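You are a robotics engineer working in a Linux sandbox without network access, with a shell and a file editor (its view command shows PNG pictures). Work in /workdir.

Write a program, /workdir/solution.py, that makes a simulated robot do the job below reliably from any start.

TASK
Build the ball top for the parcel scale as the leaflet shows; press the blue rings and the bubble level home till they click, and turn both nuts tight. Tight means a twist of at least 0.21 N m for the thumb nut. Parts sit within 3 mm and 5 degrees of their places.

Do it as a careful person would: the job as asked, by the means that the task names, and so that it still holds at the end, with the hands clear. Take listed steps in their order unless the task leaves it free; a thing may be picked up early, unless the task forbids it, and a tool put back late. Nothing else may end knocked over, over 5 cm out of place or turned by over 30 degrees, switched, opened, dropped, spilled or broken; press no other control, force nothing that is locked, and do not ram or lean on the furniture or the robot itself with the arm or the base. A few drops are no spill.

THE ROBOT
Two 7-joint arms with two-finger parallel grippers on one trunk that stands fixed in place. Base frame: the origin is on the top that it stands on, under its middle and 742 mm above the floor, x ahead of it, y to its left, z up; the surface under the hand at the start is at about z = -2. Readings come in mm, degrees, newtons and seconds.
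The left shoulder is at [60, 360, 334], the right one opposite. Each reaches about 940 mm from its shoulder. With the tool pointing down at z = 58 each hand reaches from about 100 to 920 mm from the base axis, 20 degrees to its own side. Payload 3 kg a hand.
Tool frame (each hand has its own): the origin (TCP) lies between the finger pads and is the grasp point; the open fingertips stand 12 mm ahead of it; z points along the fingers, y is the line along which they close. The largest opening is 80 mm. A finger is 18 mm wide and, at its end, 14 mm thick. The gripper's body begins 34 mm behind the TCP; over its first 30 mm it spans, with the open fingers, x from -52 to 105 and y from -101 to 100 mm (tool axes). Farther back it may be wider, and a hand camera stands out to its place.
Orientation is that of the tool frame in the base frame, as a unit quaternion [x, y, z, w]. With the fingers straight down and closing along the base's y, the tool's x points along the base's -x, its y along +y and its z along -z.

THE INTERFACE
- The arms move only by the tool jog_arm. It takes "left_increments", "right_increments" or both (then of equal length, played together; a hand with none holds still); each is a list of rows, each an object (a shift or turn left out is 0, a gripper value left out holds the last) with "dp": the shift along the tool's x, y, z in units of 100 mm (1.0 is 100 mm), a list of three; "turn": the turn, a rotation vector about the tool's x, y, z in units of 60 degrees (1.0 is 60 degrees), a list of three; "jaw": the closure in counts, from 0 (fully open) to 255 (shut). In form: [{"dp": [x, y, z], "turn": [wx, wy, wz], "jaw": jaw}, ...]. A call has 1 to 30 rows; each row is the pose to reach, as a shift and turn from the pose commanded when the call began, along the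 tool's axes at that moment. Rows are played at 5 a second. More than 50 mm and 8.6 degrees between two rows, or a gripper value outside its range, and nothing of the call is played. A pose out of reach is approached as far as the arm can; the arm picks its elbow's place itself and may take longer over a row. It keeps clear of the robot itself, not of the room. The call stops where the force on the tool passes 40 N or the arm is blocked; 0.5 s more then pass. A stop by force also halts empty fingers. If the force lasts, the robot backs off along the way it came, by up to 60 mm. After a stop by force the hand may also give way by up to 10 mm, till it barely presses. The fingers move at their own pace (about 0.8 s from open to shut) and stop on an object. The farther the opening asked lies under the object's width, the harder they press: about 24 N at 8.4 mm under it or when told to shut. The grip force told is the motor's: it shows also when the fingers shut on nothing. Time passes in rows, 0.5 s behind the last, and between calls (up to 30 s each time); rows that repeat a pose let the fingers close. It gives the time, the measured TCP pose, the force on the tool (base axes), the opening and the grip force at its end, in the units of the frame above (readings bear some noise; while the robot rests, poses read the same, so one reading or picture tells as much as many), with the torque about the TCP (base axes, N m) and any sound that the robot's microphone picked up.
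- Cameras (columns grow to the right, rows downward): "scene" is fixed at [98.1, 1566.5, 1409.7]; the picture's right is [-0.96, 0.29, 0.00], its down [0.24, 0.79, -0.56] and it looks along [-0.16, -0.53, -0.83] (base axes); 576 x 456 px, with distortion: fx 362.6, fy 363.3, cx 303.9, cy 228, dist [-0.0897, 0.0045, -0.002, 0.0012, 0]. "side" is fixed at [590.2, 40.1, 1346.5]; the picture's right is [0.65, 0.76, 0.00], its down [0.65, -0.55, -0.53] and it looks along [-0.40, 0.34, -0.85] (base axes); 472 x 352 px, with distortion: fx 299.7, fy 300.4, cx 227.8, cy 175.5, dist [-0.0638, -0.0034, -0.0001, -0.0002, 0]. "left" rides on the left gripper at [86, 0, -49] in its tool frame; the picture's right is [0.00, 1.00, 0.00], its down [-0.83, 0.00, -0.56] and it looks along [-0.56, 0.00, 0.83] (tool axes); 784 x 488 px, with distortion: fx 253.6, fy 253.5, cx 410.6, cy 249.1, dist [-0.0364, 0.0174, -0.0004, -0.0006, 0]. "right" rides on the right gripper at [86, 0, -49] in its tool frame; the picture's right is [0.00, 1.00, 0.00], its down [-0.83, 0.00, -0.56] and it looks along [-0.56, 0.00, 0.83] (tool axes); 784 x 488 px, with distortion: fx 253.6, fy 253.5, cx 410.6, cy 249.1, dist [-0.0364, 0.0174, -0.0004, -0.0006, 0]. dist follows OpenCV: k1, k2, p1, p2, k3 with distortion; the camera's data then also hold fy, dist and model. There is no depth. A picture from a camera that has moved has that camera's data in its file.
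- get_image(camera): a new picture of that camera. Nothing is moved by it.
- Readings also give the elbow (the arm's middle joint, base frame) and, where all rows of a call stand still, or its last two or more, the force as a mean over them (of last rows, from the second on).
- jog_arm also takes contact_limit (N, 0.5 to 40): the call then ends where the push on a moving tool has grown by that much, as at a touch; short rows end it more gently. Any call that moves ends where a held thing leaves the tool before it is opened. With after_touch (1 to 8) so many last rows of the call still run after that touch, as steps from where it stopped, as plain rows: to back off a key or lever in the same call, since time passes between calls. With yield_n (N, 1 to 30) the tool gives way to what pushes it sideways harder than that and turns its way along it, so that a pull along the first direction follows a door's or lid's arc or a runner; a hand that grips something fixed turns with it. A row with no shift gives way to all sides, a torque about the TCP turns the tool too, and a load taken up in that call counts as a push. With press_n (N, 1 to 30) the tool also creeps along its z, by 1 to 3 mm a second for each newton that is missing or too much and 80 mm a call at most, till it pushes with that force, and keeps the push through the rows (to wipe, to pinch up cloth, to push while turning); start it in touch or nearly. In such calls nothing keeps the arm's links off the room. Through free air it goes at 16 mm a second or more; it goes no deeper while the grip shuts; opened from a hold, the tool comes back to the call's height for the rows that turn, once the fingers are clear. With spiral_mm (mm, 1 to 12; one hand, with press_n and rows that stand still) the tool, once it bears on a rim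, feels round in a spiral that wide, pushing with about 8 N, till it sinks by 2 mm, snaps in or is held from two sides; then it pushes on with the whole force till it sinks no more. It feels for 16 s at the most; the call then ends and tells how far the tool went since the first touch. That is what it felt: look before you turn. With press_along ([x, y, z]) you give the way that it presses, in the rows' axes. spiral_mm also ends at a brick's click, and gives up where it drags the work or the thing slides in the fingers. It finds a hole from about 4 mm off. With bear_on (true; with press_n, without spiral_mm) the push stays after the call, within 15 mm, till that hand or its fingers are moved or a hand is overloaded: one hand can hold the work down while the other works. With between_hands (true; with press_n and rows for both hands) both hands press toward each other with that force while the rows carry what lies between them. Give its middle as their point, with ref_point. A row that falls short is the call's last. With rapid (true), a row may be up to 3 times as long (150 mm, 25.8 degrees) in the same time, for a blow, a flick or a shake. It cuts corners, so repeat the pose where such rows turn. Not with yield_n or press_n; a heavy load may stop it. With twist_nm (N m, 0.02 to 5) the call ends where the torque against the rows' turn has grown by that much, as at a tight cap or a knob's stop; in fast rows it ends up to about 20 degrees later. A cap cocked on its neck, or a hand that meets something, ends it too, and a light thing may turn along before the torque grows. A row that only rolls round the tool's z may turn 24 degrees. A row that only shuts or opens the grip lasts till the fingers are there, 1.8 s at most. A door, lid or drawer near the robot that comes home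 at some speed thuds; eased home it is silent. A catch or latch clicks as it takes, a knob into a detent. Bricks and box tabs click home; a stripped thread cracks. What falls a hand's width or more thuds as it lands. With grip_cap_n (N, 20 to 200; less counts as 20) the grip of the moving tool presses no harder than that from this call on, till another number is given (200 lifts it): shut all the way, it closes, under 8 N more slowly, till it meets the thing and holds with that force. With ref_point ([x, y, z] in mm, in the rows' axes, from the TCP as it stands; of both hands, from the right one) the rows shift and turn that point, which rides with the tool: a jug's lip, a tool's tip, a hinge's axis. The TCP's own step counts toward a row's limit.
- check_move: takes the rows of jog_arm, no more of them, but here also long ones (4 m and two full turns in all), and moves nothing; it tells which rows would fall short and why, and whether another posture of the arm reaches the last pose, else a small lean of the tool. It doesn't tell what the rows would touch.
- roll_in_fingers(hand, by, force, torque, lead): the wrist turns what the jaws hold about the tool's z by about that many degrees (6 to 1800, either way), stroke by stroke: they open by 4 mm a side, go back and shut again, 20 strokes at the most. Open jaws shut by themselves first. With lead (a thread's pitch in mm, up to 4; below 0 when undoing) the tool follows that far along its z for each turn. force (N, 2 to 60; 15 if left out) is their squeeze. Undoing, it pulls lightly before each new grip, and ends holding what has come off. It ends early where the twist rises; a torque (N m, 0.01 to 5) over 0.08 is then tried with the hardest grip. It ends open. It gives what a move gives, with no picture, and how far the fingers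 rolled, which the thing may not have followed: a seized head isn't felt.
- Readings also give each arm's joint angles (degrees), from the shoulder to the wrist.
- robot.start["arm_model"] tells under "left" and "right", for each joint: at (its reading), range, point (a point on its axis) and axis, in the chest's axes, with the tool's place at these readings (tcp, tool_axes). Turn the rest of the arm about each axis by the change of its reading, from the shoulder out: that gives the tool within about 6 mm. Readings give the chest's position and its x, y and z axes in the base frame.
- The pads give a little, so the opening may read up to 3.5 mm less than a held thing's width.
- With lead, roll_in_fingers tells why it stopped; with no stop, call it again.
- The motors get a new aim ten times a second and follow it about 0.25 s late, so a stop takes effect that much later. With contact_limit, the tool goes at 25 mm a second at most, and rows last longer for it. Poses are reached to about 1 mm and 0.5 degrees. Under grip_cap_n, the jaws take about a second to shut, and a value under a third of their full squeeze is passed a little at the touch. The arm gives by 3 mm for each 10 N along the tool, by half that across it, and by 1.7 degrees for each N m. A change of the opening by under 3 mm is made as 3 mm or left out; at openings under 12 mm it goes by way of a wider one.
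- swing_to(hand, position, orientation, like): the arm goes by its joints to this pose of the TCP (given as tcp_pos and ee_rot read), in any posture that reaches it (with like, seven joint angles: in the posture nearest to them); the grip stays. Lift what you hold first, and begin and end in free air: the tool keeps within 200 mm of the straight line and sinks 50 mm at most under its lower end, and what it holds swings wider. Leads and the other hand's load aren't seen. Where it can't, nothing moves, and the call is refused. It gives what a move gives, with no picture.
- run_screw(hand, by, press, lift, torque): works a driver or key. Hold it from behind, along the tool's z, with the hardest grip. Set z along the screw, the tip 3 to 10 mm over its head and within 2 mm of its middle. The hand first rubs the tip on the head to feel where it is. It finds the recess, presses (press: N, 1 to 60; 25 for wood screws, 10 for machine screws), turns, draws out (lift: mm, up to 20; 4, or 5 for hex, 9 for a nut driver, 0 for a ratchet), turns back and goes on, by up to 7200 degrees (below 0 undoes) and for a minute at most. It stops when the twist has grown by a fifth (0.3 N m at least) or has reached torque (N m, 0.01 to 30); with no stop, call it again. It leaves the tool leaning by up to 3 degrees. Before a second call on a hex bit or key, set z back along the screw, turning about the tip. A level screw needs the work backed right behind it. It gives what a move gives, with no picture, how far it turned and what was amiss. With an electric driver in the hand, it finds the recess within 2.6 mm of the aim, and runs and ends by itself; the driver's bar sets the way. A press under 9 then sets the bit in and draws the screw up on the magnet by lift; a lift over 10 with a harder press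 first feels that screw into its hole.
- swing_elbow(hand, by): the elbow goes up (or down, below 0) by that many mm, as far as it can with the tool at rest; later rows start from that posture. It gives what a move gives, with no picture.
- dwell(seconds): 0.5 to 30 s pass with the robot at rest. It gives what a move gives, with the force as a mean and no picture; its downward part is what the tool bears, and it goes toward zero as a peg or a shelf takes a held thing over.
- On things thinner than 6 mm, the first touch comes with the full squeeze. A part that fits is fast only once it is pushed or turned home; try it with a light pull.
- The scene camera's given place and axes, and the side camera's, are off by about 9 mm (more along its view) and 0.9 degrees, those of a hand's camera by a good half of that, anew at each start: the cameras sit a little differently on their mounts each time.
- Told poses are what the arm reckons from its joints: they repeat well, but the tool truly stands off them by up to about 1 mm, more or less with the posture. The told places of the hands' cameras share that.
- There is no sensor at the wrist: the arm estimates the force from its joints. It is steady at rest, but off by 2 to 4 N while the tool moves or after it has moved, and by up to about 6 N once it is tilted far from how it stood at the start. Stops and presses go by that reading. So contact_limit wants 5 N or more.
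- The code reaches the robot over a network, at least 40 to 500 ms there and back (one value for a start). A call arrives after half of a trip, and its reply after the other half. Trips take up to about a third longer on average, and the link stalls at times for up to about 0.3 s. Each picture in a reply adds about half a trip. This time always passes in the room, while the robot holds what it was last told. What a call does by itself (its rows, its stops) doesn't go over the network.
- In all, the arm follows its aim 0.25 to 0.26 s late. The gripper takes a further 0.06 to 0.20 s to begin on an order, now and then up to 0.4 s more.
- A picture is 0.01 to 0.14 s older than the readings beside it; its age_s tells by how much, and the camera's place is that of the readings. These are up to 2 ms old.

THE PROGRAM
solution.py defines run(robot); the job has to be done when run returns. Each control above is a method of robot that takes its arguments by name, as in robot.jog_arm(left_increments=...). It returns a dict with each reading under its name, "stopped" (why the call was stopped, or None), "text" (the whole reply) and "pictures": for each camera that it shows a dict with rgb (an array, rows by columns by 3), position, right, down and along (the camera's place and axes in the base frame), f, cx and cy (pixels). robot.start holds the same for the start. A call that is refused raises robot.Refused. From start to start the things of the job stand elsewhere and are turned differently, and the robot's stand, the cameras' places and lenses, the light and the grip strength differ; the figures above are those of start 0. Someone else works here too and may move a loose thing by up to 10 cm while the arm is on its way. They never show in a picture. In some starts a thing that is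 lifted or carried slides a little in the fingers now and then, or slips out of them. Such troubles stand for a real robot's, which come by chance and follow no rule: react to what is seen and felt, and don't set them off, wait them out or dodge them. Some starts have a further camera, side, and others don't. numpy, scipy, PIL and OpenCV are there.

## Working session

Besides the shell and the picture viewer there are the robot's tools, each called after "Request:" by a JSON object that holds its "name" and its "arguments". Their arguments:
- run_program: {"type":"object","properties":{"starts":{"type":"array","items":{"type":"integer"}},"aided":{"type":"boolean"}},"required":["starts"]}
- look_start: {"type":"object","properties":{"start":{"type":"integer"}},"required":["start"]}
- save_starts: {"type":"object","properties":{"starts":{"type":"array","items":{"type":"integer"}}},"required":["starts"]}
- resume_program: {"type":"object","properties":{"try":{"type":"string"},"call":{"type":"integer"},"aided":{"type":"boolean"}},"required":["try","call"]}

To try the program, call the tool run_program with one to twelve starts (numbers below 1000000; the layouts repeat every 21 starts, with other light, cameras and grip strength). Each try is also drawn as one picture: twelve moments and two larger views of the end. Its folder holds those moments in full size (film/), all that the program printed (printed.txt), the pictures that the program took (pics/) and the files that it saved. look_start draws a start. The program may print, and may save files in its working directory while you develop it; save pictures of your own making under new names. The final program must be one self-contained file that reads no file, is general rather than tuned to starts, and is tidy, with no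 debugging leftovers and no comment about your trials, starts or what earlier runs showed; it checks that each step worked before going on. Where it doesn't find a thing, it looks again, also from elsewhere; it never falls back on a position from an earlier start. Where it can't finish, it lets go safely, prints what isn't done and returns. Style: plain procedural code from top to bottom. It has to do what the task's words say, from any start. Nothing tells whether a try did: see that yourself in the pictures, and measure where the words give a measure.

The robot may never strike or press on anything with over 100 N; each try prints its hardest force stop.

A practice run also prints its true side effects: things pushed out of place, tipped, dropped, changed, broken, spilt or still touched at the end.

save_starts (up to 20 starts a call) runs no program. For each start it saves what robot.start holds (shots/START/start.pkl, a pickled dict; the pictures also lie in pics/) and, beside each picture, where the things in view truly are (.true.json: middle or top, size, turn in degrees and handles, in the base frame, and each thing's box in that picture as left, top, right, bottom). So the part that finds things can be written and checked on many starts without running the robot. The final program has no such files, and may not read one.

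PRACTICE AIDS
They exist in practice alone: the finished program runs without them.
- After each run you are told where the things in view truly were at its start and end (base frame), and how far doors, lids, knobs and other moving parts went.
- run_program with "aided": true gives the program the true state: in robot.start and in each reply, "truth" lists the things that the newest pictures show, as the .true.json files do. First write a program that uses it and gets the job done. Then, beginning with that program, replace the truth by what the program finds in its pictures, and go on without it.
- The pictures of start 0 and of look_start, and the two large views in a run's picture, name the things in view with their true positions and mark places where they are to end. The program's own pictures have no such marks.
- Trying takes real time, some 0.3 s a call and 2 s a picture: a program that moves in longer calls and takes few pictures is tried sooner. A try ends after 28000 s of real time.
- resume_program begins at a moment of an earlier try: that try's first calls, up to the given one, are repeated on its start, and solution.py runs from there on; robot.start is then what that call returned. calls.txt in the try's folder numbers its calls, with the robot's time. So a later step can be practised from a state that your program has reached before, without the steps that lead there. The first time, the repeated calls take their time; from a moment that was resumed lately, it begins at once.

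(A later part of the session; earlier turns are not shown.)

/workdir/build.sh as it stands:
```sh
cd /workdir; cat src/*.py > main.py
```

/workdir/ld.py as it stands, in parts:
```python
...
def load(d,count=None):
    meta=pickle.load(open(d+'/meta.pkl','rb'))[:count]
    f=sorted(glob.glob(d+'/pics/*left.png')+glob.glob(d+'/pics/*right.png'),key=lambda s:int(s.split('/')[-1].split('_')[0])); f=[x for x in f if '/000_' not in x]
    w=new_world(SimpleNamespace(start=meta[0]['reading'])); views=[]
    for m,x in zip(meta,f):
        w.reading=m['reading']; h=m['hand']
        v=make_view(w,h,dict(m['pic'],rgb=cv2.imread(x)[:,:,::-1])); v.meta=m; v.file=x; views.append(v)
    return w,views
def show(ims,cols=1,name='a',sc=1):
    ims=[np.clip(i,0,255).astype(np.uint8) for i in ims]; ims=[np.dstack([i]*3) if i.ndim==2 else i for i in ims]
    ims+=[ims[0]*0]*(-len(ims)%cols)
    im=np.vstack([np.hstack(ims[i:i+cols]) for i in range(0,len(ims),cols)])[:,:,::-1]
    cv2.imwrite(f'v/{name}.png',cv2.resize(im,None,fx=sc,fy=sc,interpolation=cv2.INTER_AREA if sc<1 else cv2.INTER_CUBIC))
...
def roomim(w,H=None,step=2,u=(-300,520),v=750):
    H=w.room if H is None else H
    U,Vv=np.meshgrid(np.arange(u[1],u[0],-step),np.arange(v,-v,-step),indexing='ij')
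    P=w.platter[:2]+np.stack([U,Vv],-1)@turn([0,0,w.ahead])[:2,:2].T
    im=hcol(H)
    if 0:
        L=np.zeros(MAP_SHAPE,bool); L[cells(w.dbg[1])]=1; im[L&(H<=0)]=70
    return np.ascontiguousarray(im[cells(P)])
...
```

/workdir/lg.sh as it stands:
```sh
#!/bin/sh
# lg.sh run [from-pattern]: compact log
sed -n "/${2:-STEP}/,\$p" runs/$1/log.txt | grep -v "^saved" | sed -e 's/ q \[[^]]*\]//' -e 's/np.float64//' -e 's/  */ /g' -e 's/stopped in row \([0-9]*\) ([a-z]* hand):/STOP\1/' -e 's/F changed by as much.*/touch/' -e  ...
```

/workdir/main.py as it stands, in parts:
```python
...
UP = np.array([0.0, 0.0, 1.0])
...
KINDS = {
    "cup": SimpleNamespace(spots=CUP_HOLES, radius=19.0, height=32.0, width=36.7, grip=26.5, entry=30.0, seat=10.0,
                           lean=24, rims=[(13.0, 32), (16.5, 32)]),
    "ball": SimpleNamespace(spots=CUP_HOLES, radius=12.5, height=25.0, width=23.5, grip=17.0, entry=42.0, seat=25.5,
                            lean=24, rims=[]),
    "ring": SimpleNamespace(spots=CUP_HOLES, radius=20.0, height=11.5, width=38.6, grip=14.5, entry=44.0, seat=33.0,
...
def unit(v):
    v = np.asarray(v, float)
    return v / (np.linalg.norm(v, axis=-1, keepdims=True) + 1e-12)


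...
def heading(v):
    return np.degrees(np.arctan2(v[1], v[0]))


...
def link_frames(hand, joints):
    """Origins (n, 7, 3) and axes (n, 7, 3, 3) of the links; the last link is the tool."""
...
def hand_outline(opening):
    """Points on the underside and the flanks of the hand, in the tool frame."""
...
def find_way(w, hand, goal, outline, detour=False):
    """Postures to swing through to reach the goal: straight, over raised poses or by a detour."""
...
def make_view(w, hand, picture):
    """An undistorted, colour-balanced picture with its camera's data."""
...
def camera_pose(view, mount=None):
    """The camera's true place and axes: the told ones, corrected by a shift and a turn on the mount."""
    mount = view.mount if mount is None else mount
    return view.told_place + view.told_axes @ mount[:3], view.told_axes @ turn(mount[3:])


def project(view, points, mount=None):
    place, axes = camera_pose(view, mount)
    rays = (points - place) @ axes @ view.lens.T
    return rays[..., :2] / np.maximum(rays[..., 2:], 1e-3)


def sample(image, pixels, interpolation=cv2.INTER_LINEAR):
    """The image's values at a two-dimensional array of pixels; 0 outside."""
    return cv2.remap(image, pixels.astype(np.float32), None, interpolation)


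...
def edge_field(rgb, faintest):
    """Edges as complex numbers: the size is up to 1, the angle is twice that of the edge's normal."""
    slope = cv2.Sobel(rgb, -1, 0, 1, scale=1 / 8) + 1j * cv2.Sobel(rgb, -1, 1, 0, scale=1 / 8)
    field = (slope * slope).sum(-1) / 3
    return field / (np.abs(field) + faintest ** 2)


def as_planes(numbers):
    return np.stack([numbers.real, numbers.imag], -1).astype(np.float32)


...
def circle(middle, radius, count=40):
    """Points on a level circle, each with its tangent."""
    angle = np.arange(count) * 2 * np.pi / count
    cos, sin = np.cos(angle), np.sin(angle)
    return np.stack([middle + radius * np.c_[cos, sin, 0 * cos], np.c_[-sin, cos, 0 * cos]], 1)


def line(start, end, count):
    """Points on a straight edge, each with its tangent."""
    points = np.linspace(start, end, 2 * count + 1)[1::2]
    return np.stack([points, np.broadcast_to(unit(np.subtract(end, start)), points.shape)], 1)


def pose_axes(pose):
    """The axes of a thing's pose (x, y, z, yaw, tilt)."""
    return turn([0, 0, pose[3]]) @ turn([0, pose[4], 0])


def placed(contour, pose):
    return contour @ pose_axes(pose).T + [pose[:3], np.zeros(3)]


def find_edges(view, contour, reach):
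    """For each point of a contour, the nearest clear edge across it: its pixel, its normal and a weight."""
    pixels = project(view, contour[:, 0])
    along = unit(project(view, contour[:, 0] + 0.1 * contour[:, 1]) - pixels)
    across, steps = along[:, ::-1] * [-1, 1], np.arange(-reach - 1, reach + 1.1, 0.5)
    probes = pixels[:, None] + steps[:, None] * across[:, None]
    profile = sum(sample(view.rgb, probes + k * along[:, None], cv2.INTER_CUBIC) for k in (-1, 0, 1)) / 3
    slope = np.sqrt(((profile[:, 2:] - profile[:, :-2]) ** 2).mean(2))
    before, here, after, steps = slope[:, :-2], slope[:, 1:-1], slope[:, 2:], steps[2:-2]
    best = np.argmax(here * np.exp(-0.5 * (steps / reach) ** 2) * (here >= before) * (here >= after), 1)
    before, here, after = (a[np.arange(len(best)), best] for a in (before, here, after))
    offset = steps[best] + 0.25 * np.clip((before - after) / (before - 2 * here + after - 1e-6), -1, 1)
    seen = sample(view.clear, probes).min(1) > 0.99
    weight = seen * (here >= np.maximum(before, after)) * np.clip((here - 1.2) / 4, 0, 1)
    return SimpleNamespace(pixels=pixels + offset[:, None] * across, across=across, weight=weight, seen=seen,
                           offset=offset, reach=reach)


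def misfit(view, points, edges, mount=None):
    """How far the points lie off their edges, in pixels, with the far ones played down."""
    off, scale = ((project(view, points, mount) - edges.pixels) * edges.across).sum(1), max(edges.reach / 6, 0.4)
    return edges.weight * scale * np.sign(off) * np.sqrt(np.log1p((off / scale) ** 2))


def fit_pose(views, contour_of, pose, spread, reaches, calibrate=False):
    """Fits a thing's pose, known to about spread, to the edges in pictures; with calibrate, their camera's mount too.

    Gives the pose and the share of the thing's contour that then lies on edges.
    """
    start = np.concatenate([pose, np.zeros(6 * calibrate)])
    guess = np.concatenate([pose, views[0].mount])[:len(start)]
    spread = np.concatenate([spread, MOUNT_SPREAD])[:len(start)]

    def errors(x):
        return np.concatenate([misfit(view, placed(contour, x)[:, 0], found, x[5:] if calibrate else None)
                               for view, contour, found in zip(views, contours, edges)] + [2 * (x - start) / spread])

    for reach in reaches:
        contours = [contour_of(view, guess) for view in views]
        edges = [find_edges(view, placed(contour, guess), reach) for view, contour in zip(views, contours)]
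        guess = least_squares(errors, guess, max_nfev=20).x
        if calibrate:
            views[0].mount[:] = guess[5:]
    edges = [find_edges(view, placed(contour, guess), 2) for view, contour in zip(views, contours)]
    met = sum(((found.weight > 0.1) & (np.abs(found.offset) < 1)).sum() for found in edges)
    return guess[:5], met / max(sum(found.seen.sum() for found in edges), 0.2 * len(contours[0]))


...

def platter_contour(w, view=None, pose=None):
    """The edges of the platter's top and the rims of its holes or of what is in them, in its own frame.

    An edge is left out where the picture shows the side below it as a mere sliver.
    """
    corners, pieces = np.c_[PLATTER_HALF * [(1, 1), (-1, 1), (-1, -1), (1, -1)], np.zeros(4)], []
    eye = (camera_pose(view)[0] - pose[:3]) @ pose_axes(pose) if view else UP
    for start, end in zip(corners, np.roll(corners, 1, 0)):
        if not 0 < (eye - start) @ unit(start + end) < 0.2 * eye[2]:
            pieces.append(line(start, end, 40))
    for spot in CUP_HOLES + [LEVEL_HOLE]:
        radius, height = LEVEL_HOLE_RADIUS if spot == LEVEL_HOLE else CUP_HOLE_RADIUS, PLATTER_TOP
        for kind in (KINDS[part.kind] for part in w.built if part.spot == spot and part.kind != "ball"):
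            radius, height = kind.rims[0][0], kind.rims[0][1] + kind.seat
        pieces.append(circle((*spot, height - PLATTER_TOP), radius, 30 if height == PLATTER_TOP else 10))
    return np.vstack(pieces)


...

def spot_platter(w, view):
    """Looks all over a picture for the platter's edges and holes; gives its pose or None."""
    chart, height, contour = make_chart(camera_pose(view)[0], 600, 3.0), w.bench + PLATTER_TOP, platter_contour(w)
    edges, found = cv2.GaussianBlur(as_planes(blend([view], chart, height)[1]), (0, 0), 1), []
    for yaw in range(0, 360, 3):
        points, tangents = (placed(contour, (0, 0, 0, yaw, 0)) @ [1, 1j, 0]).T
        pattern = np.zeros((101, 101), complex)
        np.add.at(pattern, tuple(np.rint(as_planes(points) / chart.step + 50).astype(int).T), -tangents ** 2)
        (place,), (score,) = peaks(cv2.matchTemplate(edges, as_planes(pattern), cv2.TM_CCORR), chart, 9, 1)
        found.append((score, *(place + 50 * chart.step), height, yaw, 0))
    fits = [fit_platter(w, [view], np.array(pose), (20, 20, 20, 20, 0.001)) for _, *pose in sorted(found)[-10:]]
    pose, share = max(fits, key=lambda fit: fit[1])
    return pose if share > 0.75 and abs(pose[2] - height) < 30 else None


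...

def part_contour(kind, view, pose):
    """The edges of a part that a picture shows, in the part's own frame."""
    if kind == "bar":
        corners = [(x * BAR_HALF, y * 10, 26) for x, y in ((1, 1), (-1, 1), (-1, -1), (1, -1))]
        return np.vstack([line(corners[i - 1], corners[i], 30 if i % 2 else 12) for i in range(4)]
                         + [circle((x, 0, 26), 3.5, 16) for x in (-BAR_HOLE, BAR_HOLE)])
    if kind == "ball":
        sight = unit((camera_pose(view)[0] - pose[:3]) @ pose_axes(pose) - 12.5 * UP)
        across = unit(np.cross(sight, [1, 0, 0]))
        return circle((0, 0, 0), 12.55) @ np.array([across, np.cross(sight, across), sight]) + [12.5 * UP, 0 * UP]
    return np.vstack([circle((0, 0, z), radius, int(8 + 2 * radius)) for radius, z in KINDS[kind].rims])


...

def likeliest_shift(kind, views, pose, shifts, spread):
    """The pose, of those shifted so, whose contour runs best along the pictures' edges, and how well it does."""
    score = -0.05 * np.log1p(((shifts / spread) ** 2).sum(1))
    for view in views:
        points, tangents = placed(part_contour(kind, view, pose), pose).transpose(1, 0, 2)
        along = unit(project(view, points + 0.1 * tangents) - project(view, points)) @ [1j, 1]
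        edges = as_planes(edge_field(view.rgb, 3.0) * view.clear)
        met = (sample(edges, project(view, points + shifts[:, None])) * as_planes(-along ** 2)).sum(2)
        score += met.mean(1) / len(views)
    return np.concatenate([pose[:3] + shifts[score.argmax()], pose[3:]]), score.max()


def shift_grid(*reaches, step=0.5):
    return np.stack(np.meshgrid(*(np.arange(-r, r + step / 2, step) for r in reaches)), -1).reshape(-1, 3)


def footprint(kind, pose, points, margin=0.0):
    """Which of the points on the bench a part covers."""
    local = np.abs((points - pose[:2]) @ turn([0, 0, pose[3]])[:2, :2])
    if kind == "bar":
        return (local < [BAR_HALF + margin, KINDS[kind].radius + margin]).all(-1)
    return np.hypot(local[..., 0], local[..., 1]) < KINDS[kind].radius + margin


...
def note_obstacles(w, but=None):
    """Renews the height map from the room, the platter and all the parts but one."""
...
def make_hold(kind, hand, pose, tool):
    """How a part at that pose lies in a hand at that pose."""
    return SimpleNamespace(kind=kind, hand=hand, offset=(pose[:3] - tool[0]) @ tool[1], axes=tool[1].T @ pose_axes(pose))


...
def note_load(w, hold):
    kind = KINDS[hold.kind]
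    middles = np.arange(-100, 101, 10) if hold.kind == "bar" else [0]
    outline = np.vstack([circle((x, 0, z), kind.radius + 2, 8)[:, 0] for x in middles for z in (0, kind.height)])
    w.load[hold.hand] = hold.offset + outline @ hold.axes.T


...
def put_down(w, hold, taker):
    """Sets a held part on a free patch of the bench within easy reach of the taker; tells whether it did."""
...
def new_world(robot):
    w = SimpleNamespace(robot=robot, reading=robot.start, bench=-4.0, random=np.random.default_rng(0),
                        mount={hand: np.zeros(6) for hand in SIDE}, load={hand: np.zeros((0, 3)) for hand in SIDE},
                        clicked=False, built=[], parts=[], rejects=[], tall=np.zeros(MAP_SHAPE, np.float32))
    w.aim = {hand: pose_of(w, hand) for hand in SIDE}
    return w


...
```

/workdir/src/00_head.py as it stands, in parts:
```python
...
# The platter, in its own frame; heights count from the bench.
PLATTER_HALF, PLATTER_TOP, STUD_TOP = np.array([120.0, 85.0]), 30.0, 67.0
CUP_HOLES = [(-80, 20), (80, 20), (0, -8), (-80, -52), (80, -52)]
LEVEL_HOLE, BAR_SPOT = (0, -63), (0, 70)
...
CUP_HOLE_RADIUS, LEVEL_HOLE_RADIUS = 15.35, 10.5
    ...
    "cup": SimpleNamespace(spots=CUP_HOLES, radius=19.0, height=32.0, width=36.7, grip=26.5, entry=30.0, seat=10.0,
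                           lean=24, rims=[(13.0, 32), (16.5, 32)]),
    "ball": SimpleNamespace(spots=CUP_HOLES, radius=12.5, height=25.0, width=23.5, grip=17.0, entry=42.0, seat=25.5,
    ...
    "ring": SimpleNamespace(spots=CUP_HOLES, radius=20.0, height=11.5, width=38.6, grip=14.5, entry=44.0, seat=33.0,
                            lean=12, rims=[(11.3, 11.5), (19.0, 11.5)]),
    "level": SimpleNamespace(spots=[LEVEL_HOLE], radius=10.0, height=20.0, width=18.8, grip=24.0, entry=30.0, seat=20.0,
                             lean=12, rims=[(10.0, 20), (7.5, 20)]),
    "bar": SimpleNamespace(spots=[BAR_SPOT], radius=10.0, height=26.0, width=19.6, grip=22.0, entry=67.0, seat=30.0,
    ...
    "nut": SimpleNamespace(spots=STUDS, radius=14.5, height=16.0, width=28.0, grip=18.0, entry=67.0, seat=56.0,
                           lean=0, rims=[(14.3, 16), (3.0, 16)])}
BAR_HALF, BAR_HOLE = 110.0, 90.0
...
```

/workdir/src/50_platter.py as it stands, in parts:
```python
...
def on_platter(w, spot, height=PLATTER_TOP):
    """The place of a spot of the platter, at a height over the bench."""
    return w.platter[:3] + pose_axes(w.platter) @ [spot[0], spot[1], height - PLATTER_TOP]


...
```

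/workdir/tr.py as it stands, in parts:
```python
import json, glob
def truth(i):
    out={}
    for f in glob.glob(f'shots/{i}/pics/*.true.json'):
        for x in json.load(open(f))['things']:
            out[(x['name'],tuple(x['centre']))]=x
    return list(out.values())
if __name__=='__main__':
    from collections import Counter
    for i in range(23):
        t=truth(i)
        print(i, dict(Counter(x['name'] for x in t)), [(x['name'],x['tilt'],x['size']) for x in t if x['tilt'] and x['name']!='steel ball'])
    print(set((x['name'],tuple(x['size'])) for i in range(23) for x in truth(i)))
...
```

```bash
cd /workdir && ./lg.sh 021_start1 | grep -E "STEP|FAIL|reach|looked|left the|fingert|passed" | cut -c1-120| tail -14; ./lg.sh 021_start1 | tail -9; ./lg.sh 021_start2 | grep -E "STEP|FAIL|reach|looked|left the|fingert|passed" | cut -c1-120 | grep -v "True .*pitch 0"; ./lg.sh 021_start2 "STEP level" | grep -E "^ |STEP|STOP|heard|press"
```

```text
306 569s/558 l [281.2 360.3 43.5] F [0 0 -1] Mz -0.06 op 0.0 STOP3 the held thing left the tool; cp is now the measured 
FAILED
 looked about 5 [('ring', 196.0, 297.0, 0.9), ('ring', 298.0, 378.0, 0.88), ('ring', 178.0, 458.0, 0.87), ('nut', 337.0,
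STEP ring (0, -8) [298.5 378. -5.6] left 8.5 True 52.0 pitch -12
STEP ring (-80, -52) [178.1 458.1 -5.6] left 28.0 False 52.0 pitch 48
351 662s/649 swing l [263.1 589. 98.1] F [0 0 0] Mz 0.21 op 0.0 dq 42 heard: thud stopped (left hand): the held thing le
FAILED
 looked about 5 [('ring', 257.0, 566.0, 0.87)]
STEP ring (-80, -52) [257.3 565.7 -6.8] left 2.7 True 52.0 pitch 0
STEP ring (80, -52) [196. 297.2 -5.6] left 29.4 False 52.0 pitch 48
FAILED
 looked about 5 [('ring', 249.0, 306.0, 0.88), ('nut', 338.0, 237.0, 0.82)]
STEP ring (80, -52) [249. 305.7 -5.9] left 10.2 True 52.0 pitch 12
FAILED
415 777s/770 swing l [340.5 452.8 106.8] F [-1 1 0] Mz 0.14 op 38.1 dq 0
416 pic 105 left
 held ring 0.45 0.78 [0.5 -0.3 -1.9] [0. -0.1]
 platter 0.68 [-1.2 -0.3 0.2 -0.]
417 779s/772 l [338.4 452.4 75.3] F [0 0 -1] Mz 0.36 op 38.1 
418 pic 106 left
 held ring 0.45 0.79 [0.5 -0.3 -1.7] [0. 0.1]
 platter 0.45 [-0.4 -2.4 0. -0.]
FAILED
82 159s/172 l press=6 spira=3 [530.2 467.3 37.8] F [-1 2 0] Mz -0.02 op 35.9 went: [0.1, -0.6, -9.2] STOP8 F passed its 
STEP ball (-80, -52) [483.2 176.5 -1.6] left 7.2 True 37.0 pitch -12
STEP ball (80, -52) [612.6 314.9 -7.1] left 10.2 True 37.0 pitch -12
STEP ring (80, -52) [218.8 409.8 -7.5] left 10.8 True 52.0 pitch -12
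FAILED
 looked about 5 [('nut', 295.0, 172.0, 0.83)]
STEP nut (90, 70) [528.8 60.6 -7.5] left 14.8 False 41.0 pitch 12
FAILED
STEP level (0, -63) [491.5 670.2 -6.7] left 0.2 True 32.0 pitch 0
 seen again level 1.0 0.91 0.98 [-1.8 -1.5 0.]
 held level 0.37 0.77 [0.3 0.2 -0.] [0. 0.1]
 platter 0.88 [0.7 -0.2 -0.5 0.]
 held level 0.29 0.59 [-0.1 0.1 -0.1] [0. 0.1]
 platter 0.79 [-0.1 0.2 0.2 0.1]
 off [0. -0.1 3.6]
375 682s/700 l conta=6 [414.2 443.9 45.7] F [-1 1 0] Mz -0.01 op 18.2 STOP5 touch
376 684s/702 l conta=6 [414. 444. 45.6] F [-1 1 0] Mz -0.04 op 18.2 STOP3 touch
 base 27.5
377 687s/710 l press=6 spira=3 [413.5 444.4 38.2] F [0 1 2] Mz -0.09 op 18.2 went: [-0.3, 0.1, -7.4] STOP8 it sank and bears again, or is held from two sides; cp is now the measured one
 base 20.1
378 690s/719 l press=28 [413.9 444.6 37.6] F [-8 0 27] Mz -0.22 op 18.2 heard: snap
 pressed True 19.5
 in [0.3 -0.2 19.5]
 check level (0, -63)
STEP bar (0, 70) [702.9 524.8 -6.3] left 3.2 True 32.0 pitch 0
 held bar 0.35 0.6 [0. 0.4 0.8] [0.1 0.2]
 platter 0.8 [0.8 -1. -0.4 -0.1]
 held bar 0.41 0.69 [0.2 0.6 0.5] [0.3 0.2]
 platter 0.75 [0.2 -0.1 0.3 -0.]
 off [-0.8 -0.7 3.4]
 base 30.7
 in [-0.2 -0.6 30.7]
 check bar (0, 70)
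STEP nut (-90, 70) [296. 172. -7.4] left 4.3 True 41.0 pitch 0
 seen again nut 0.0 0.63 0.76 [-2.2 -1.8 -0.]
 looked about 5 [('nut', 295.0, 172.0, 0.83)]
STEP nut (-90, 70) [295.3 171.9 -5.7] left 3.2 True 41.0 pitch 0
 seen again nut 0.45 0.73 0.7 [0. -1.1 -0.]
 held nut 0.31 0.47 [1.1 0.2 -0.7] [0. 0.1]
 platter 0.89 [-0.2 3.2 0.2 -0.]
 held nut 0.31 0.44 [0.7 0.2 -0.7] [0. 0.1]
 platter 0.77 [-0.6 0.8 -0.8 0.1]
 off [0. -0.2 3.8]
430 782s/811 l conta=6 [576.9 450.7 78.3] F [2 -3 -3] Mz -0.15 op 27.6 STOP5 touch
431 783s/814 l conta=6 [576.4 451.1 78.7] F [1 0 -1] Mz -0.14 op 27.6 STOP3 touch
 base 66.6
432 789s/832 l press=6 spira=3 [577.2 449.9 75.2] F [0 2 0] Mz -0.15 op 27.6 went: [0.4, -1.0, -3.4] STOP8 it sank and bears again, or is held from two sides; cp is now the measured one
 in [-0.3 -1.8 63.1]
 stroke 260 260 -0.01999999999999999
 stroke 300 560 0.0
 stroke 300 860 0.07
 stroke 300 1160 0.03
 stroke 300 1460 -0.06
 stroke 300 1760 -0.02999999999999997
 stroke 300 2060 0.010000000000000009
468 876s/968 l twist=0.3 [577.6 448.9 67.8] F [-2 0 1] Mz -0.31 op 27.6 STOP6 the torque grew by the amount asked; cp is now the measured one
 stroke 300 2360 -0.2
 check nut (-90, 70)
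STEP nut (90, 70) [528.8 60.6 -7.5] left 14.8 False 41.0 pitch 12
 seen again nut 0.8 0.75 0.88 [-1. -1.3 -0.]
```

```bash
cd /workdir && ./lg.sh 021_start1 | grep -E -B1 "left the" | cut -c1-130 | head -3; cat >> ld.py <<'E'
def state(d,n=None):
    import zlib
    ns=sorted(int(f.split('state')[-1][:-2]) for f in glob.glob(d+'/state*.z')); k=max(x for x in ns if n is None or x<=n)
    s=pickle.loads(zlib.decompress(open(f'{d}/state{k}.z','rb').read())); w=new_world(SimpleNamespace(start=s['reading'],note=lambda *a:None)); w.__dict__.update(s); return w
_meta={}
def metas(d):
    if d not in _meta:
        f=sorted(glob.glob(d+'/pics/*left.png')+glob.glob(d+'/pics/*right.png'),key=lambda s:int(s.split('/')[-1].split('_')[0])); f=[x for x in f if '/000_' not in x]
        _meta[d]=list(zip(pickle.load(open(d+'/meta.pkl','rb')),f))
    return _meta[d]
def pic(d,i,w=None):
    m,x=metas(d)[i]; w=w or state(d,m['n']-1); w.reading=m['reading']
    v=make_view(w,m['hand'],dict(m['pic'],rgb=cv2.imread(x)[:,:,::-1])); v.meta=m; return w,v
def overlay(v,pts,sc=1,col=(255,0,0),im=None):
    if im is None: im=cv2.resize(np.clip(v.rgb*(.6+.4*v.clear[...,None]),0,255).astype(np.uint8),None,fx=sc,fy=sc,interpolation=cv2.INTER_CUBIC)
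    for p in (project(v,pts)+.5)*sc-.5:
        if abs(p).max()<1e4: cv2.circle(im,tuple(np.rint(p*16).astype(int)),16,col,-1,cv2.LINE_AA,4)
    return im
def events(d):
    "(picture index, kind, spot, following note) for the pictures of the steps"
    L=open(d+'/log.txt').read().split('\n'); kind=None
    for i,l in enumerate(L):
        if l.startswith('STEP'): kind=l.split()[1]; spot=eval(l[l.index('('):l.index(')')+1])
        if ' pic ' in l and kind: yield int(l.split()[2]),kind,spot,(L[i+1].split()+[''])[0]
E
cat > t13.py <<'E'
from ld import *
ims=[]
for d,i in [('runs/021_start1',106)]+[('runs/021_start2',e[0]) for e in events('runs/021_start2') if e[1] in('nut','bar') and e[3] in('held','check')][1:6:1][::1][:5:2]:
    w,v=pic(d,i); ims.append(overlay(v,placed(platter_contour(w,v,w.platter),w.platter)[:,0])[::-1,::-1])
show(ims,2)
E
python t13.py
```

```text
305 567s/557 l [280.6 361.2 15.] F [1 -1 4] Mz 0.12 op 37.5 
306 569s/558 l [281.2 360.3 43.5] F [0 0 -1] Mz -0.06 op 0.0 STOP3 the held thing left the tool; cp is now the measured one
--
```

View /workdir/v/a.png

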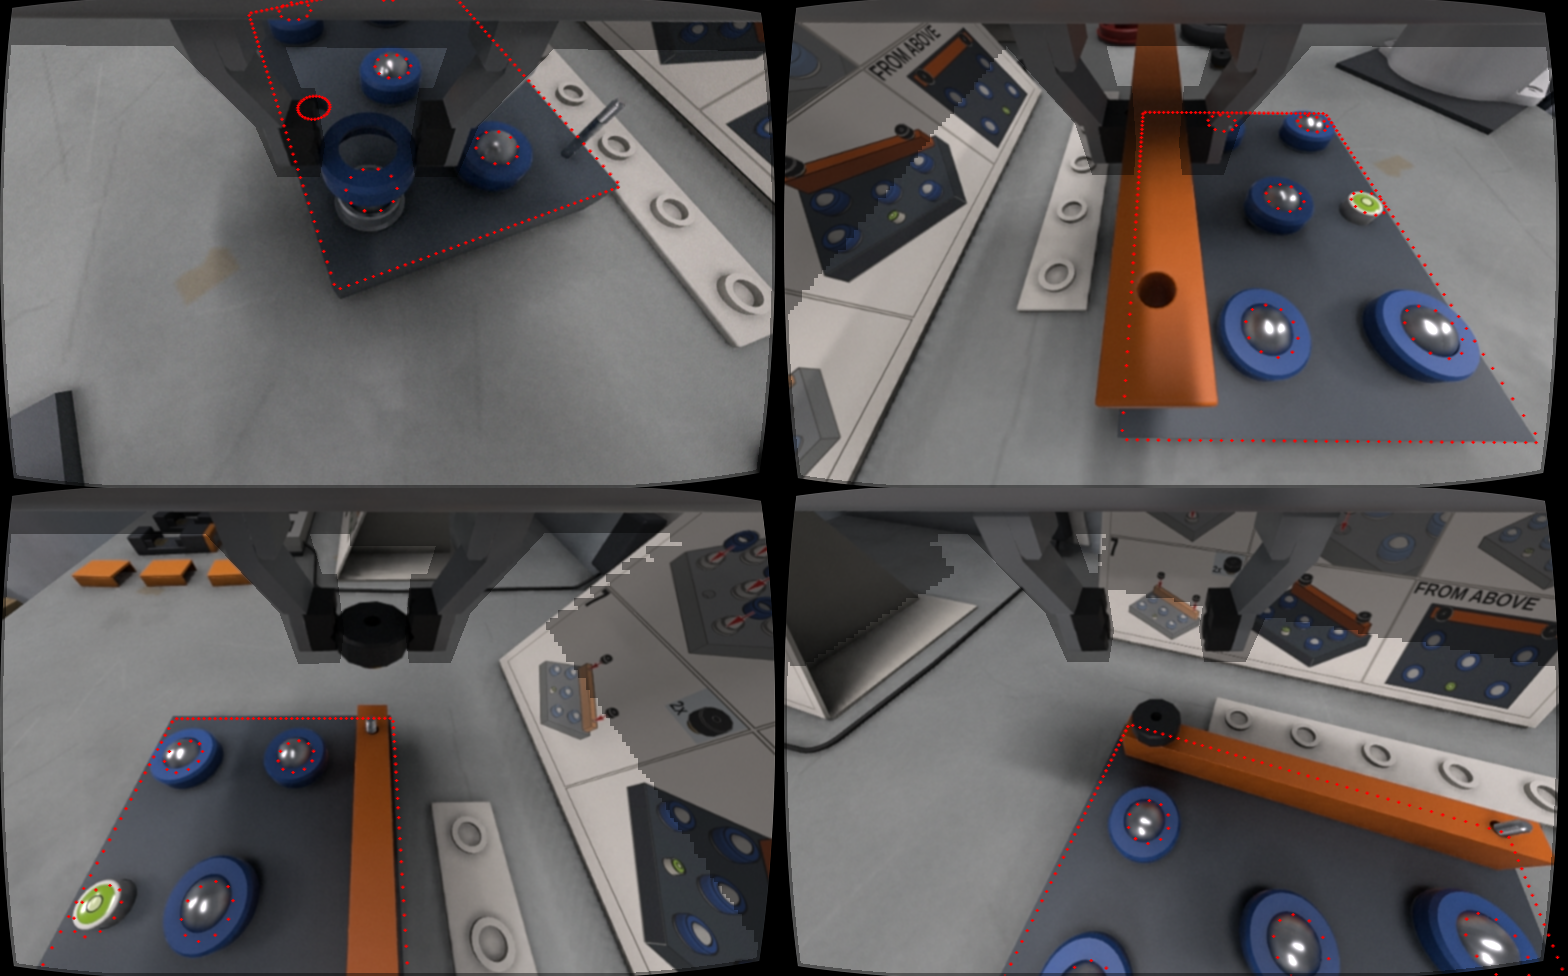

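```bash
cd /workdir && cat > t13.py <<'E'
from ld import *
ims=[];d='runs/021_start2'
for kind in KINDS:
    E=[e for e in events(d) if e[1]==kind and e[3] in('held','platter')]
    w,v=pic(d,E[1][0]); g=KINDS[kind].grip; pose=np.array([*(v.tool[0]-g*UP),heading(-v.tool[1][:,0]),0])
    v.clear[:]=1; v.rgb=255*(v.rgb/255)**.6
    ims.append(overlay(v,placed(part_contour(kind,v,pose),pose)[::2,0],4)[4*265:4*400,4*345:4*480][::-1,::-1])
show(ims,3)
E
python t13.py
```

```text
(no output)
```

View /workdir/v/a.png

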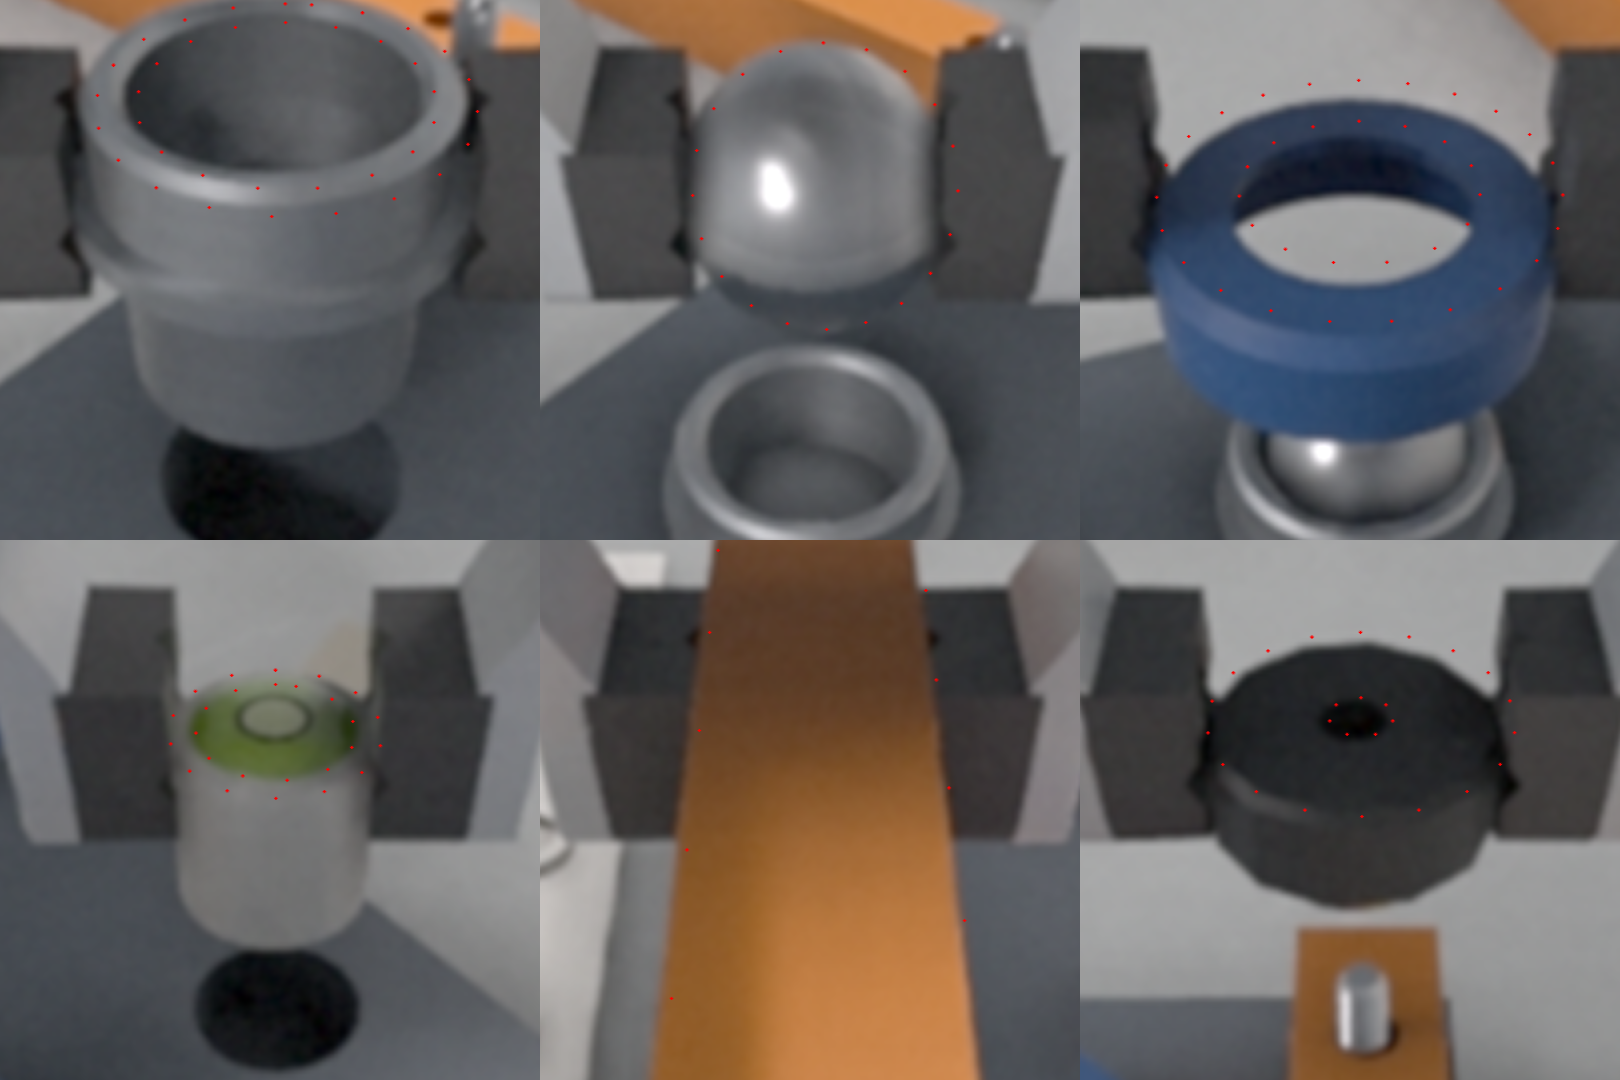

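```bash
cd /workdir && python - <<'E'
s=open('src/00_head.py').read()
s=s.replace("rims=[(13.0, 32), (16.5, 32)]","rims=[(13.0, 32, 0), (16.3, 31.5, -1), (14.6, 0.8, 1)]")
s=s.replace("rims=[(11.3, 11.5), (19.0, 11.5)]","rims=[(11.3, 11.5, 0), (19.5, 10.8, -1), (20.0, 0.3, 1)]")
s=s.replace("rims=[(10.0, 20), (7.5, 20)]","rims=[(8.0, 20, 0), (9.8, 19.5, -1), (9.8, 0.8, 1)]")
s=s.replace("rims=[(14.3, 16), (3.0, 16)]","rims=[(3.0, 16, 0), (14.0, 15.2, -1), (14.2, 5.5, 1)]")
open('src/00_head.py','w').write(s)
s=open('src/40_camera.py').read()
s=s.replace('''def pose_axes(pose):''','''def rectangle(half, z, counts):
    corners = np.c_[np.multiply(half, [(1, 1), (-1, 1), (-1, -1), (1, -1)]), np.full(4, z)]
    return np.vstack([line(corners[i - 1], corners[i], counts[1 - i % 2]) for i in range(4)])


def facing(contour, eye):
    """How squarely the upright wall at each point of a level contour faces the eye; below 0 it faces away."""
    return (unit(eye - contour[:, 0]) * np.cross(contour[:, 1], UP)).sum(1)


def pose_axes(pose):''')
s=s.replace("contours = [contour_of(view, guess) for view in views]","contours = [contour_of(eye_of(view, guess)) for view in views]")
s=s.replace('''def find_edges(''','''def eye_of(view, pose):
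    """Where the camera is in a thing's own frame."""
    return (camera_pose(view)[0] - pose[:3]) @ pose_axes(pose)


def find_edges(''')
open('src/40_camera.py','w').write(s)
s=open('src/60_parts.py').read()
old=s[s.index("def part_contour("):s.index("def likeliest_shift")]
s=s.replace(old,'''def part_contour(kind, eye):
    """The edges of a part that show from the eye, in the part's own frame."""
    if kind == "bar":
        top, foot = (rectangle((BAR_HALF, 10), z, (30, 12)) for z in (26, 0))
        return np.vstack([top[np.abs(facing(top, eye) - 0.1) > 0.1], foot[facing(foot, eye) > 0.05]]
                         + [circle((x, 0, 26), 3.5, 16) for x in (-BAR_HOLE, BAR_HOLE)])
    if kind == "ball":
        sight = unit(eye - 12.5 * UP)
        across = unit(np.cross(sight, [1, 0, 0]))
        return circle((0, 0, 0), 12.55) @ np.array([across, np.cross(sight, across), sight]) + [12.5 * UP, 0 * UP]
    rims = [(circle((0, 0, z), radius, int(8 + 2 * radius)), half) for radius, z, half in KINDS[kind].rims]
    return np.vstack([rim[half * facing(rim, eye) >= 0.25 * (half > 0)] for rim, half in rims])


def fit_part(kind, views, pose, spread, reaches):
    return fit_pose(views, lambda eye: part_contour(kind, eye), pose, spread, reaches)


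''')
s=s.replace("placed(part_contour(kind, view, pose), pose)","placed(part_contour(kind, eye_of(view, pose)), pose)")
open('src/60_parts.py','w').write(s)
s=open('src/50_platter.py').read()
old=s[s.index("def platter_contour("):s.index("def spot_platter")]
s=s.replace(old,'''def platter_contour(w, eye):
    """The edges of the platter and of what is built into it that show from the eye, in its own frame.

    An edge of its top is left out where the side below it shows as a mere sliver.
    """
    top, foot = (rectangle(PLATTER_HALF, z, (40, 40)) for z in (0, -PLATTER_THICKNESS))
    pieces = [top[np.abs(facing(top, eye) - 0.1) > 0.1], foot[facing(foot, eye) > 0.1][::2]]
    for spot in set(CUP_HOLES + [LEVEL_HOLE]) - {part.spot for part in w.built}:
        pieces.append(circle((*spot, 0), LEVEL_HOLE_RADIUS if spot == LEVEL_HOLE else CUP_HOLE_RADIUS, 30))
    uppermost = {part.spot: part.kind for part in w.built if part.kind != "ball"}
    things = [(kind, np.array([*spot, KINDS[kind].seat - PLATTER_TOP, 0, 0])) for spot, kind in uppermost.items()]
    for kind, pose in things:
        own = part_contour(kind, eye - pose[:3])
        free = np.hypot(*own[:, 0, :2].T) > 12 if kind == "ring" else own[:, 0, 2] + pose[2] > -1
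        pieces.append(placed(own[free], pose))
    contour = np.vstack(pieces)
    for kind, pose in things:
        rise = pose[2] + KINDS[kind].height * np.array([[1], [0.7], [0.4]]) - contour[:, 0, 2]
        passes = contour[:, 0] + (eye - contour[:, 0]) * (rise / (eye[2] - contour[:, 0, 2]))[..., None]
        contour = contour[~(footprint(kind, pose, passes[..., :2]) & (rise > 2)).any(0)]
    return contour


def fit_platter(w, views, pose, spread, calibrate=False):
    return fit_pose(views, lambda eye: platter_contour(w, eye), pose, spread, (10, 6, 3, 2), calibrate)


''')
s=s.replace("w.bench + PLATTER_TOP, platter_contour(w)","w.bench + PLATTER_TOP, platter_contour(w, 900 * UP)")
open('src/50_platter.py','w').write(s)
s=open('src/00_head.py').read()
s=s.replace("PLATTER_HALF, PLATTER_TOP, STUD_TOP = np.array([120.0, 85.0]), 30.0, 67.0","PLATTER_HALF, PLATTER_TOP, PLATTER_THICKNESS, STUD_TOP = np.array([120.0, 85.0]), 30.0, 24.0, 67.0")
open('src/00_head.py','w').write(s)
E
sh build.sh; cat > t14.py <<'E'
from ld import *
import main
# rim calibration
for kind in ('cup','ring','level','nut'):
    S=[]
    for d in ('runs/021_start1','runs/021_start2'):
        for i,k,spot,what in events(d):
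            if k==kind and what in('held','seen'):
                w,v=pic(d,i)
                if v.tool[1][2,2]>-.999: continue
                p=np.array([*(v.tool[0]-KINDS[k].grip*UP),heading(-v.tool[1][:,0]),0])
                if what=='seen': p[2]=w.bench
                sp=np.array((3,3,.5) if what=='seen' else (.7,.7,2))
                q=likeliest_shift(k,[v],p,shift_grid(3,3,0 if what=='seen' else 4),sp)[0]
                S.append([v,p,q,sp])
    R=np.array(KINDS[kind].rims,float); R0=R.copy()
    for it in range(4):
        def rim(j,rz,v,p):
            c=circle((0,0,rz[1]),rz[0],60); c0=circle((0,0,R0[j,1]),R0[j,0],60); return c[R0[j,2]*facing(c0,eye_of(v,p))>=.25*(R0[j,2]>0)]
        Ed=[[find_edges(v,placed(rim(j,R[j],v,p),q),3 if it<2 else 2) for j in range(len(R))] for v,p,q,sp in S]
        def err(x):
            r=x[:2*len(R)].reshape(-1,2); P=x[2*len(R):].reshape(-1,3); e=[(r-R0[:,:2]).ravel()*.5,[100*(r[0,1]-R0[0,1])]]
            for (v,p,q,sp),E,pp in zip(S,Ed,P):
                e+=[misfit(v,placed(rim(j,r[j],v,p),[*pp,*p[3:]])[:,0],E[j]) for j in range(len(R))]+[(pp-p[:3])/sp*.7]
            return np.concatenate(e)
        x=least_squares(err,np.r_[R[:,:2].ravel(),np.ravel([s[2][:3] for s in S])],max_nfev=6).x
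        R[:,:2]=x[:2*len(R)].reshape(-1,2)
        for s,pp in zip(S,x[2*len(R):].reshape(-1,3)): s[2][:3]=pp
    print(kind,len(S),R.round(2).tolist(),'rms',[np.sqrt(np.average(np.concatenate([E[j].offset**2 for E in Ed]),weights=np.concatenate([E[j].weight for E in Ed]))).round(2) for j in range(len(R))])
    D=np.array([(s[2]-s[1])[:3]@pose_axes(s[1]) for s in S if s[3][2]>1]); print('  held mean',D.mean(0),'sd',D.std(0))
# platter side
sc=0
for d in ('runs/021_start1','runs/021_start2'):
    for i,k,spot,what in list(events(d))[:30]:
        if what=='seen':
            w,v=pic(d,i); E=as_planes(edge_field(v.rgb,6.)*v.clear); row=[]
            for z in range(2,-34,-1):
                c=rectangle(PLATTER_HALF,z,(60,60)); c=placed(c[facing(c,eye_of(v,w.platter))>.3],w.platter)
                if not len(c): row.append(0); continue
                a=unit(project(v,c[:,0]+.1*c[:,1])-project(v,c[:,0]))@[1j,1]; row.append((sample(E,project(v,c[None,:,0]))*as_planes(-a**2)).sum())
            sc=sc+np.array(row)
print(dict(zip(range(2,-34,-1),sc.round().astype(int).tolist())))
E
python t14.py
```

```text
cup 30 [[12.89, 32.0, 0.0], [15.89, 32.72, -1.0], [14.9, 2.54, 1.0]] rms [np.float64(0.57), np.float64(0.77), np.float64(0.49)]
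  held mean [0.47 0.37 0.06] sd [0.46 0.51 0.68]
ring 21 [[11.34, 11.5, 0.0], [18.59, 11.39, -1.0], [19.91, 0.12, 1.0]] rms [np.float64(0.51), np.float64(0.46), np.float64(0.18)]
  held mean [-0.29  0.4   0.28] sd [0.5  0.48 0.79]
level 3 [[7.67, 20.0, 0.0], [9.73, 19.92, -1.0], [9.81, 0.82, 1.0]] rms [np.float64(0.34), np.float64(0.14), np.float64(0.51)]
  held mean [0.09 0.33 0.13] sd [0.11 0.21 0.14]
nut 4 [[3.15, 16.0, 0.0], [13.89, 15.34, -1.0], [14.04, 5.73, 1.0]] rms [np.float64(0.2), np.float64(0.26), np.float64(0.43)]
  held mean [ 0.02  0.76 -0.29] sd [0.16 0.02 0.  ]
{2: 56, 1: 156, 0: 193, -1: 122, -2: 40, -3: 7, -4: 10, -5: 31, -6: 26, -7: 17, -8: 13, -9: 8, -10: 1, -11: 1, -12: 10, -13: 21, -14: 24, -15: 23, -16: 12, -17: 9, -18: 11, -19: 17, -20: 24, -21: 23, -22: 25, -23: 19, -24: 20, -25: 51, -26: 85, -27: 109, -28: 146, -29: 163, -30: 162, -31: 150, -32: 127, -33: 105}
```

```bash
cd /workdir && python - <<'E'
s=open('src/00_head.py').read()
s=s.replace("rims=[(13.0, 32, 0), (16.3, 31.5, -1), (14.6, 0.8, 1)]","rims=[(12.9, 31.7, 0), (15.9, 32.2, -1), (14.9, 2.2, 1)]")
s=s.replace("rims=[(11.3, 11.5, 0), (19.5, 10.8, -1), (20.0, 0.3, 1)]","rims=[(11.3, 11.5, 0), (18.7, 11.3, -1), (19.9, 0.1, 1)]")
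s=s.replace("rims=[(8.0, 20, 0), (9.8, 19.5, -1), (9.8, 0.8, 1)]","rims=[(7.7, 20, 0), (9.7, 19.9, -1), (9.8, 0.8, 1)]")
s=s.replace("rims=[(3.0, 16, 0), (14.0, 15.2, -1), (14.2, 5.5, 1)]","rims=[(3.1, 16, 0), (13.9, 15.3, -1), (14.05, 5.7, 1)]")
s=s.replace("PLATTER_HALF, PLATTER_TOP, PLATTER_THICKNESS, STUD_TOP = np.array([120.0, 85.0]), 30.0, 24.0, 67.0","PLATTER_HALF, PLATTER_TOP, STUD_TOP = np.array([120.0, 85.0]), 30.0, 67.0")
open('src/00_head.py','w').write(s)
s=open('src/50_platter.py').read()
s=s.replace("-PLATTER_THICKNESS","-PLATTER_TOP").replace("> 0.1][::2]]","> 0.1][::3]]")
open('src/50_platter.py','w').write(s)
E
sh build.sh; cat > t15.py <<'E'
from ld import *
for d in sys.argv[1:]:
    R={}
    for i,k,spot,what in events(d):
        if what in('held','platter'):
            w,v=pic(d,i); h=v.hand; pitch=np.degrees(np.arcsin(v.tool[1][2,0]))
            hold=make_hold(k,h,np.array([*(v.tool[0]-KINDS[k].grip*UP),heading(-v.tool[1][:,0]),0]),v.tool); note_load(w,hold)
            corners = project(v, v.tool[0] + w.load[h] @ v.tool[1].T).clip(-2000, 3000); cv2.fillConvexPoly(v.clear, cv2.convexHull(np.rint(corners).astype(np.int32)), 0)
            p,sh=fit_platter(w,[v],w.platter,(3,3,1,2,.001)); T=[t for t in v.meta['truth'] if 'platter' in t['name']]
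            w0=w.platter; w.platter=p; a=on_platter(w,spot); R.setdefault(k,[]).append([*p[:4],sh])
    base=np.mean(R['cup'],0)[:4]
    for k,r in R.items():
        r=np.array(r); print(d[-7:],k,'mean',r[:,:4].mean(0)-base,'sd',r[:,:4].std(0),'pair diff max',np.abs(r[::2][:len(r)//2]-r[1::2])[:,:4].max(0),'share',r[:,4].min().round(2))
E
python t15.py runs/021_start1 runs/021_start2; tail -5 runs/021_start2/log.txt | cut -c1-170
```

```text
_start1 cup mean [0. 0. 0. 0.] sd [0.4  0.67 0.17 0.04] pair diff max [0.55 0.22 0.18 0.04] share 0.8
_start1 ball mean [ 0.47  0.07 -0.07 -0.04] sd [0.5  0.73 0.14 0.13] pair diff max [0.12 0.59 0.11 0.08] share 0.74
_start1 ring mean [ 0.75 -0.26 -0.02  0.04] sd [0.54 0.52 0.28 0.11] pair diff max [0.37 0.52 0.35 0.27] share 0.67
_start2 cup mean [0. 0. 0. 0.] sd [0.83 1.2  0.16 0.13] pair diff max [0.28 0.45 0.32 0.28] share 0.71
_start2 ball mean [0.37 0.66 0.17 0.05] sd [0.9  1.09 0.23 0.16] pair diff max [0.48 0.45 0.49 0.27] share 0.73
_start2 ring mean [-0.15 -0.07  0.34 -0.06] sd [0.8  1.2  0.41 0.11] pair diff max [0.37 0.48 0.52 0.29] share 0.64
_start2 level mean [-1.11 -0.47  0.15  0.16] sd [0.1  0.06 0.07 0.07] pair diff max [0.2  0.11 0.15 0.14] share 0.8
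_start2 bar mean [-0.04 -1.4   0.02  0.08] sd [0.19 0.01 0.16 0.05] pair diff max [0.38 0.01 0.33 0.11] share 0.8
_start2 nut mean [-0.05  1.31  0.59 -0.02] sd [0.14 0.2  0.06 0.09] pair diff max [0.29 0.4  0.11 0.18] share 0.78
478 895s/981 jog_a l [527.7  59.4  27. ] F [-2  1  2] Mz -0.15 op 41.4 q [ 35  34  -1 121 -22  30 -56] 
479 897s/982 jog_a l conta=6 [527.8  59.3  12. ] F [-2  1  1] Mz -0.1 op 41.4 q [ 35  36  -1 120 -23  29 -56] 
480 898s/983 jog_a l [527.8  59.5  12.1] F [-2  1  1] Mz -0.16 op 28.1 q [ 35  36  -1 120 -23  28 -56] 
481 900s/985 jog_a l [527.2  59.2  91.9] F [0 1 0] Mz -0.04 op 28.1 q [ 35  25   0 123 -20  37 -60] 
FAILED
```

```bash
cd /workdir && cat > t16.py <<'E'
from ld import *
import main
d='runs/021_start2'; w=state(d); p=[p for p in w.parts if p.kind=='nut'][0]
im=roomim(w,u=(-250,400),v=560,step=1.5)
q=np.array([35,25,0,123,-20,37,-60.]); o,f=link_frames('left',q); w.reading['left_joint angles']=q; w.reading['left_opening']=28
hold=make_hold('nut','left',np.array([*(o[0,6]-19*UP),heading(-f[0,6,:,0]),0]),(o[0,6],f[0,6])); note_load(w,hold); w.parts=[]; note_obstacles(w)
ob=main.best_pose
def bp(w,hand,places,axes,costs,*a,**k):
    print(np.isfinite(costs).sum(),len(costs),np.sort(costs)[:5]); r=ob(w,hand,places,axes,costs,*a,**k); print(r and (r.place,r.cost)); 
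    if r: print(find_way(w,hand,r.joints,np.vstack([hand_outline(28),w.load[hand]])))
main.best_pose=bp
put_down(w,hold,'left')
show([im,roomim(w,w.hand_maps[4],u=(-250,400),v=560,step=1.5)],2)
E
python t16.py
```

```text
2724 10500 [0.05 0.05 0.06 0.06 0.07]
(array([443.1 , 763.47,  13.65]), np.float64(0.4633584680027546))
[[-27.99   6.09  78.46 158.67 -42.77  58.12   0.9 ]
 [-47.89  27.68   0.71 116.15   3.72  48.17  10.04]]
```

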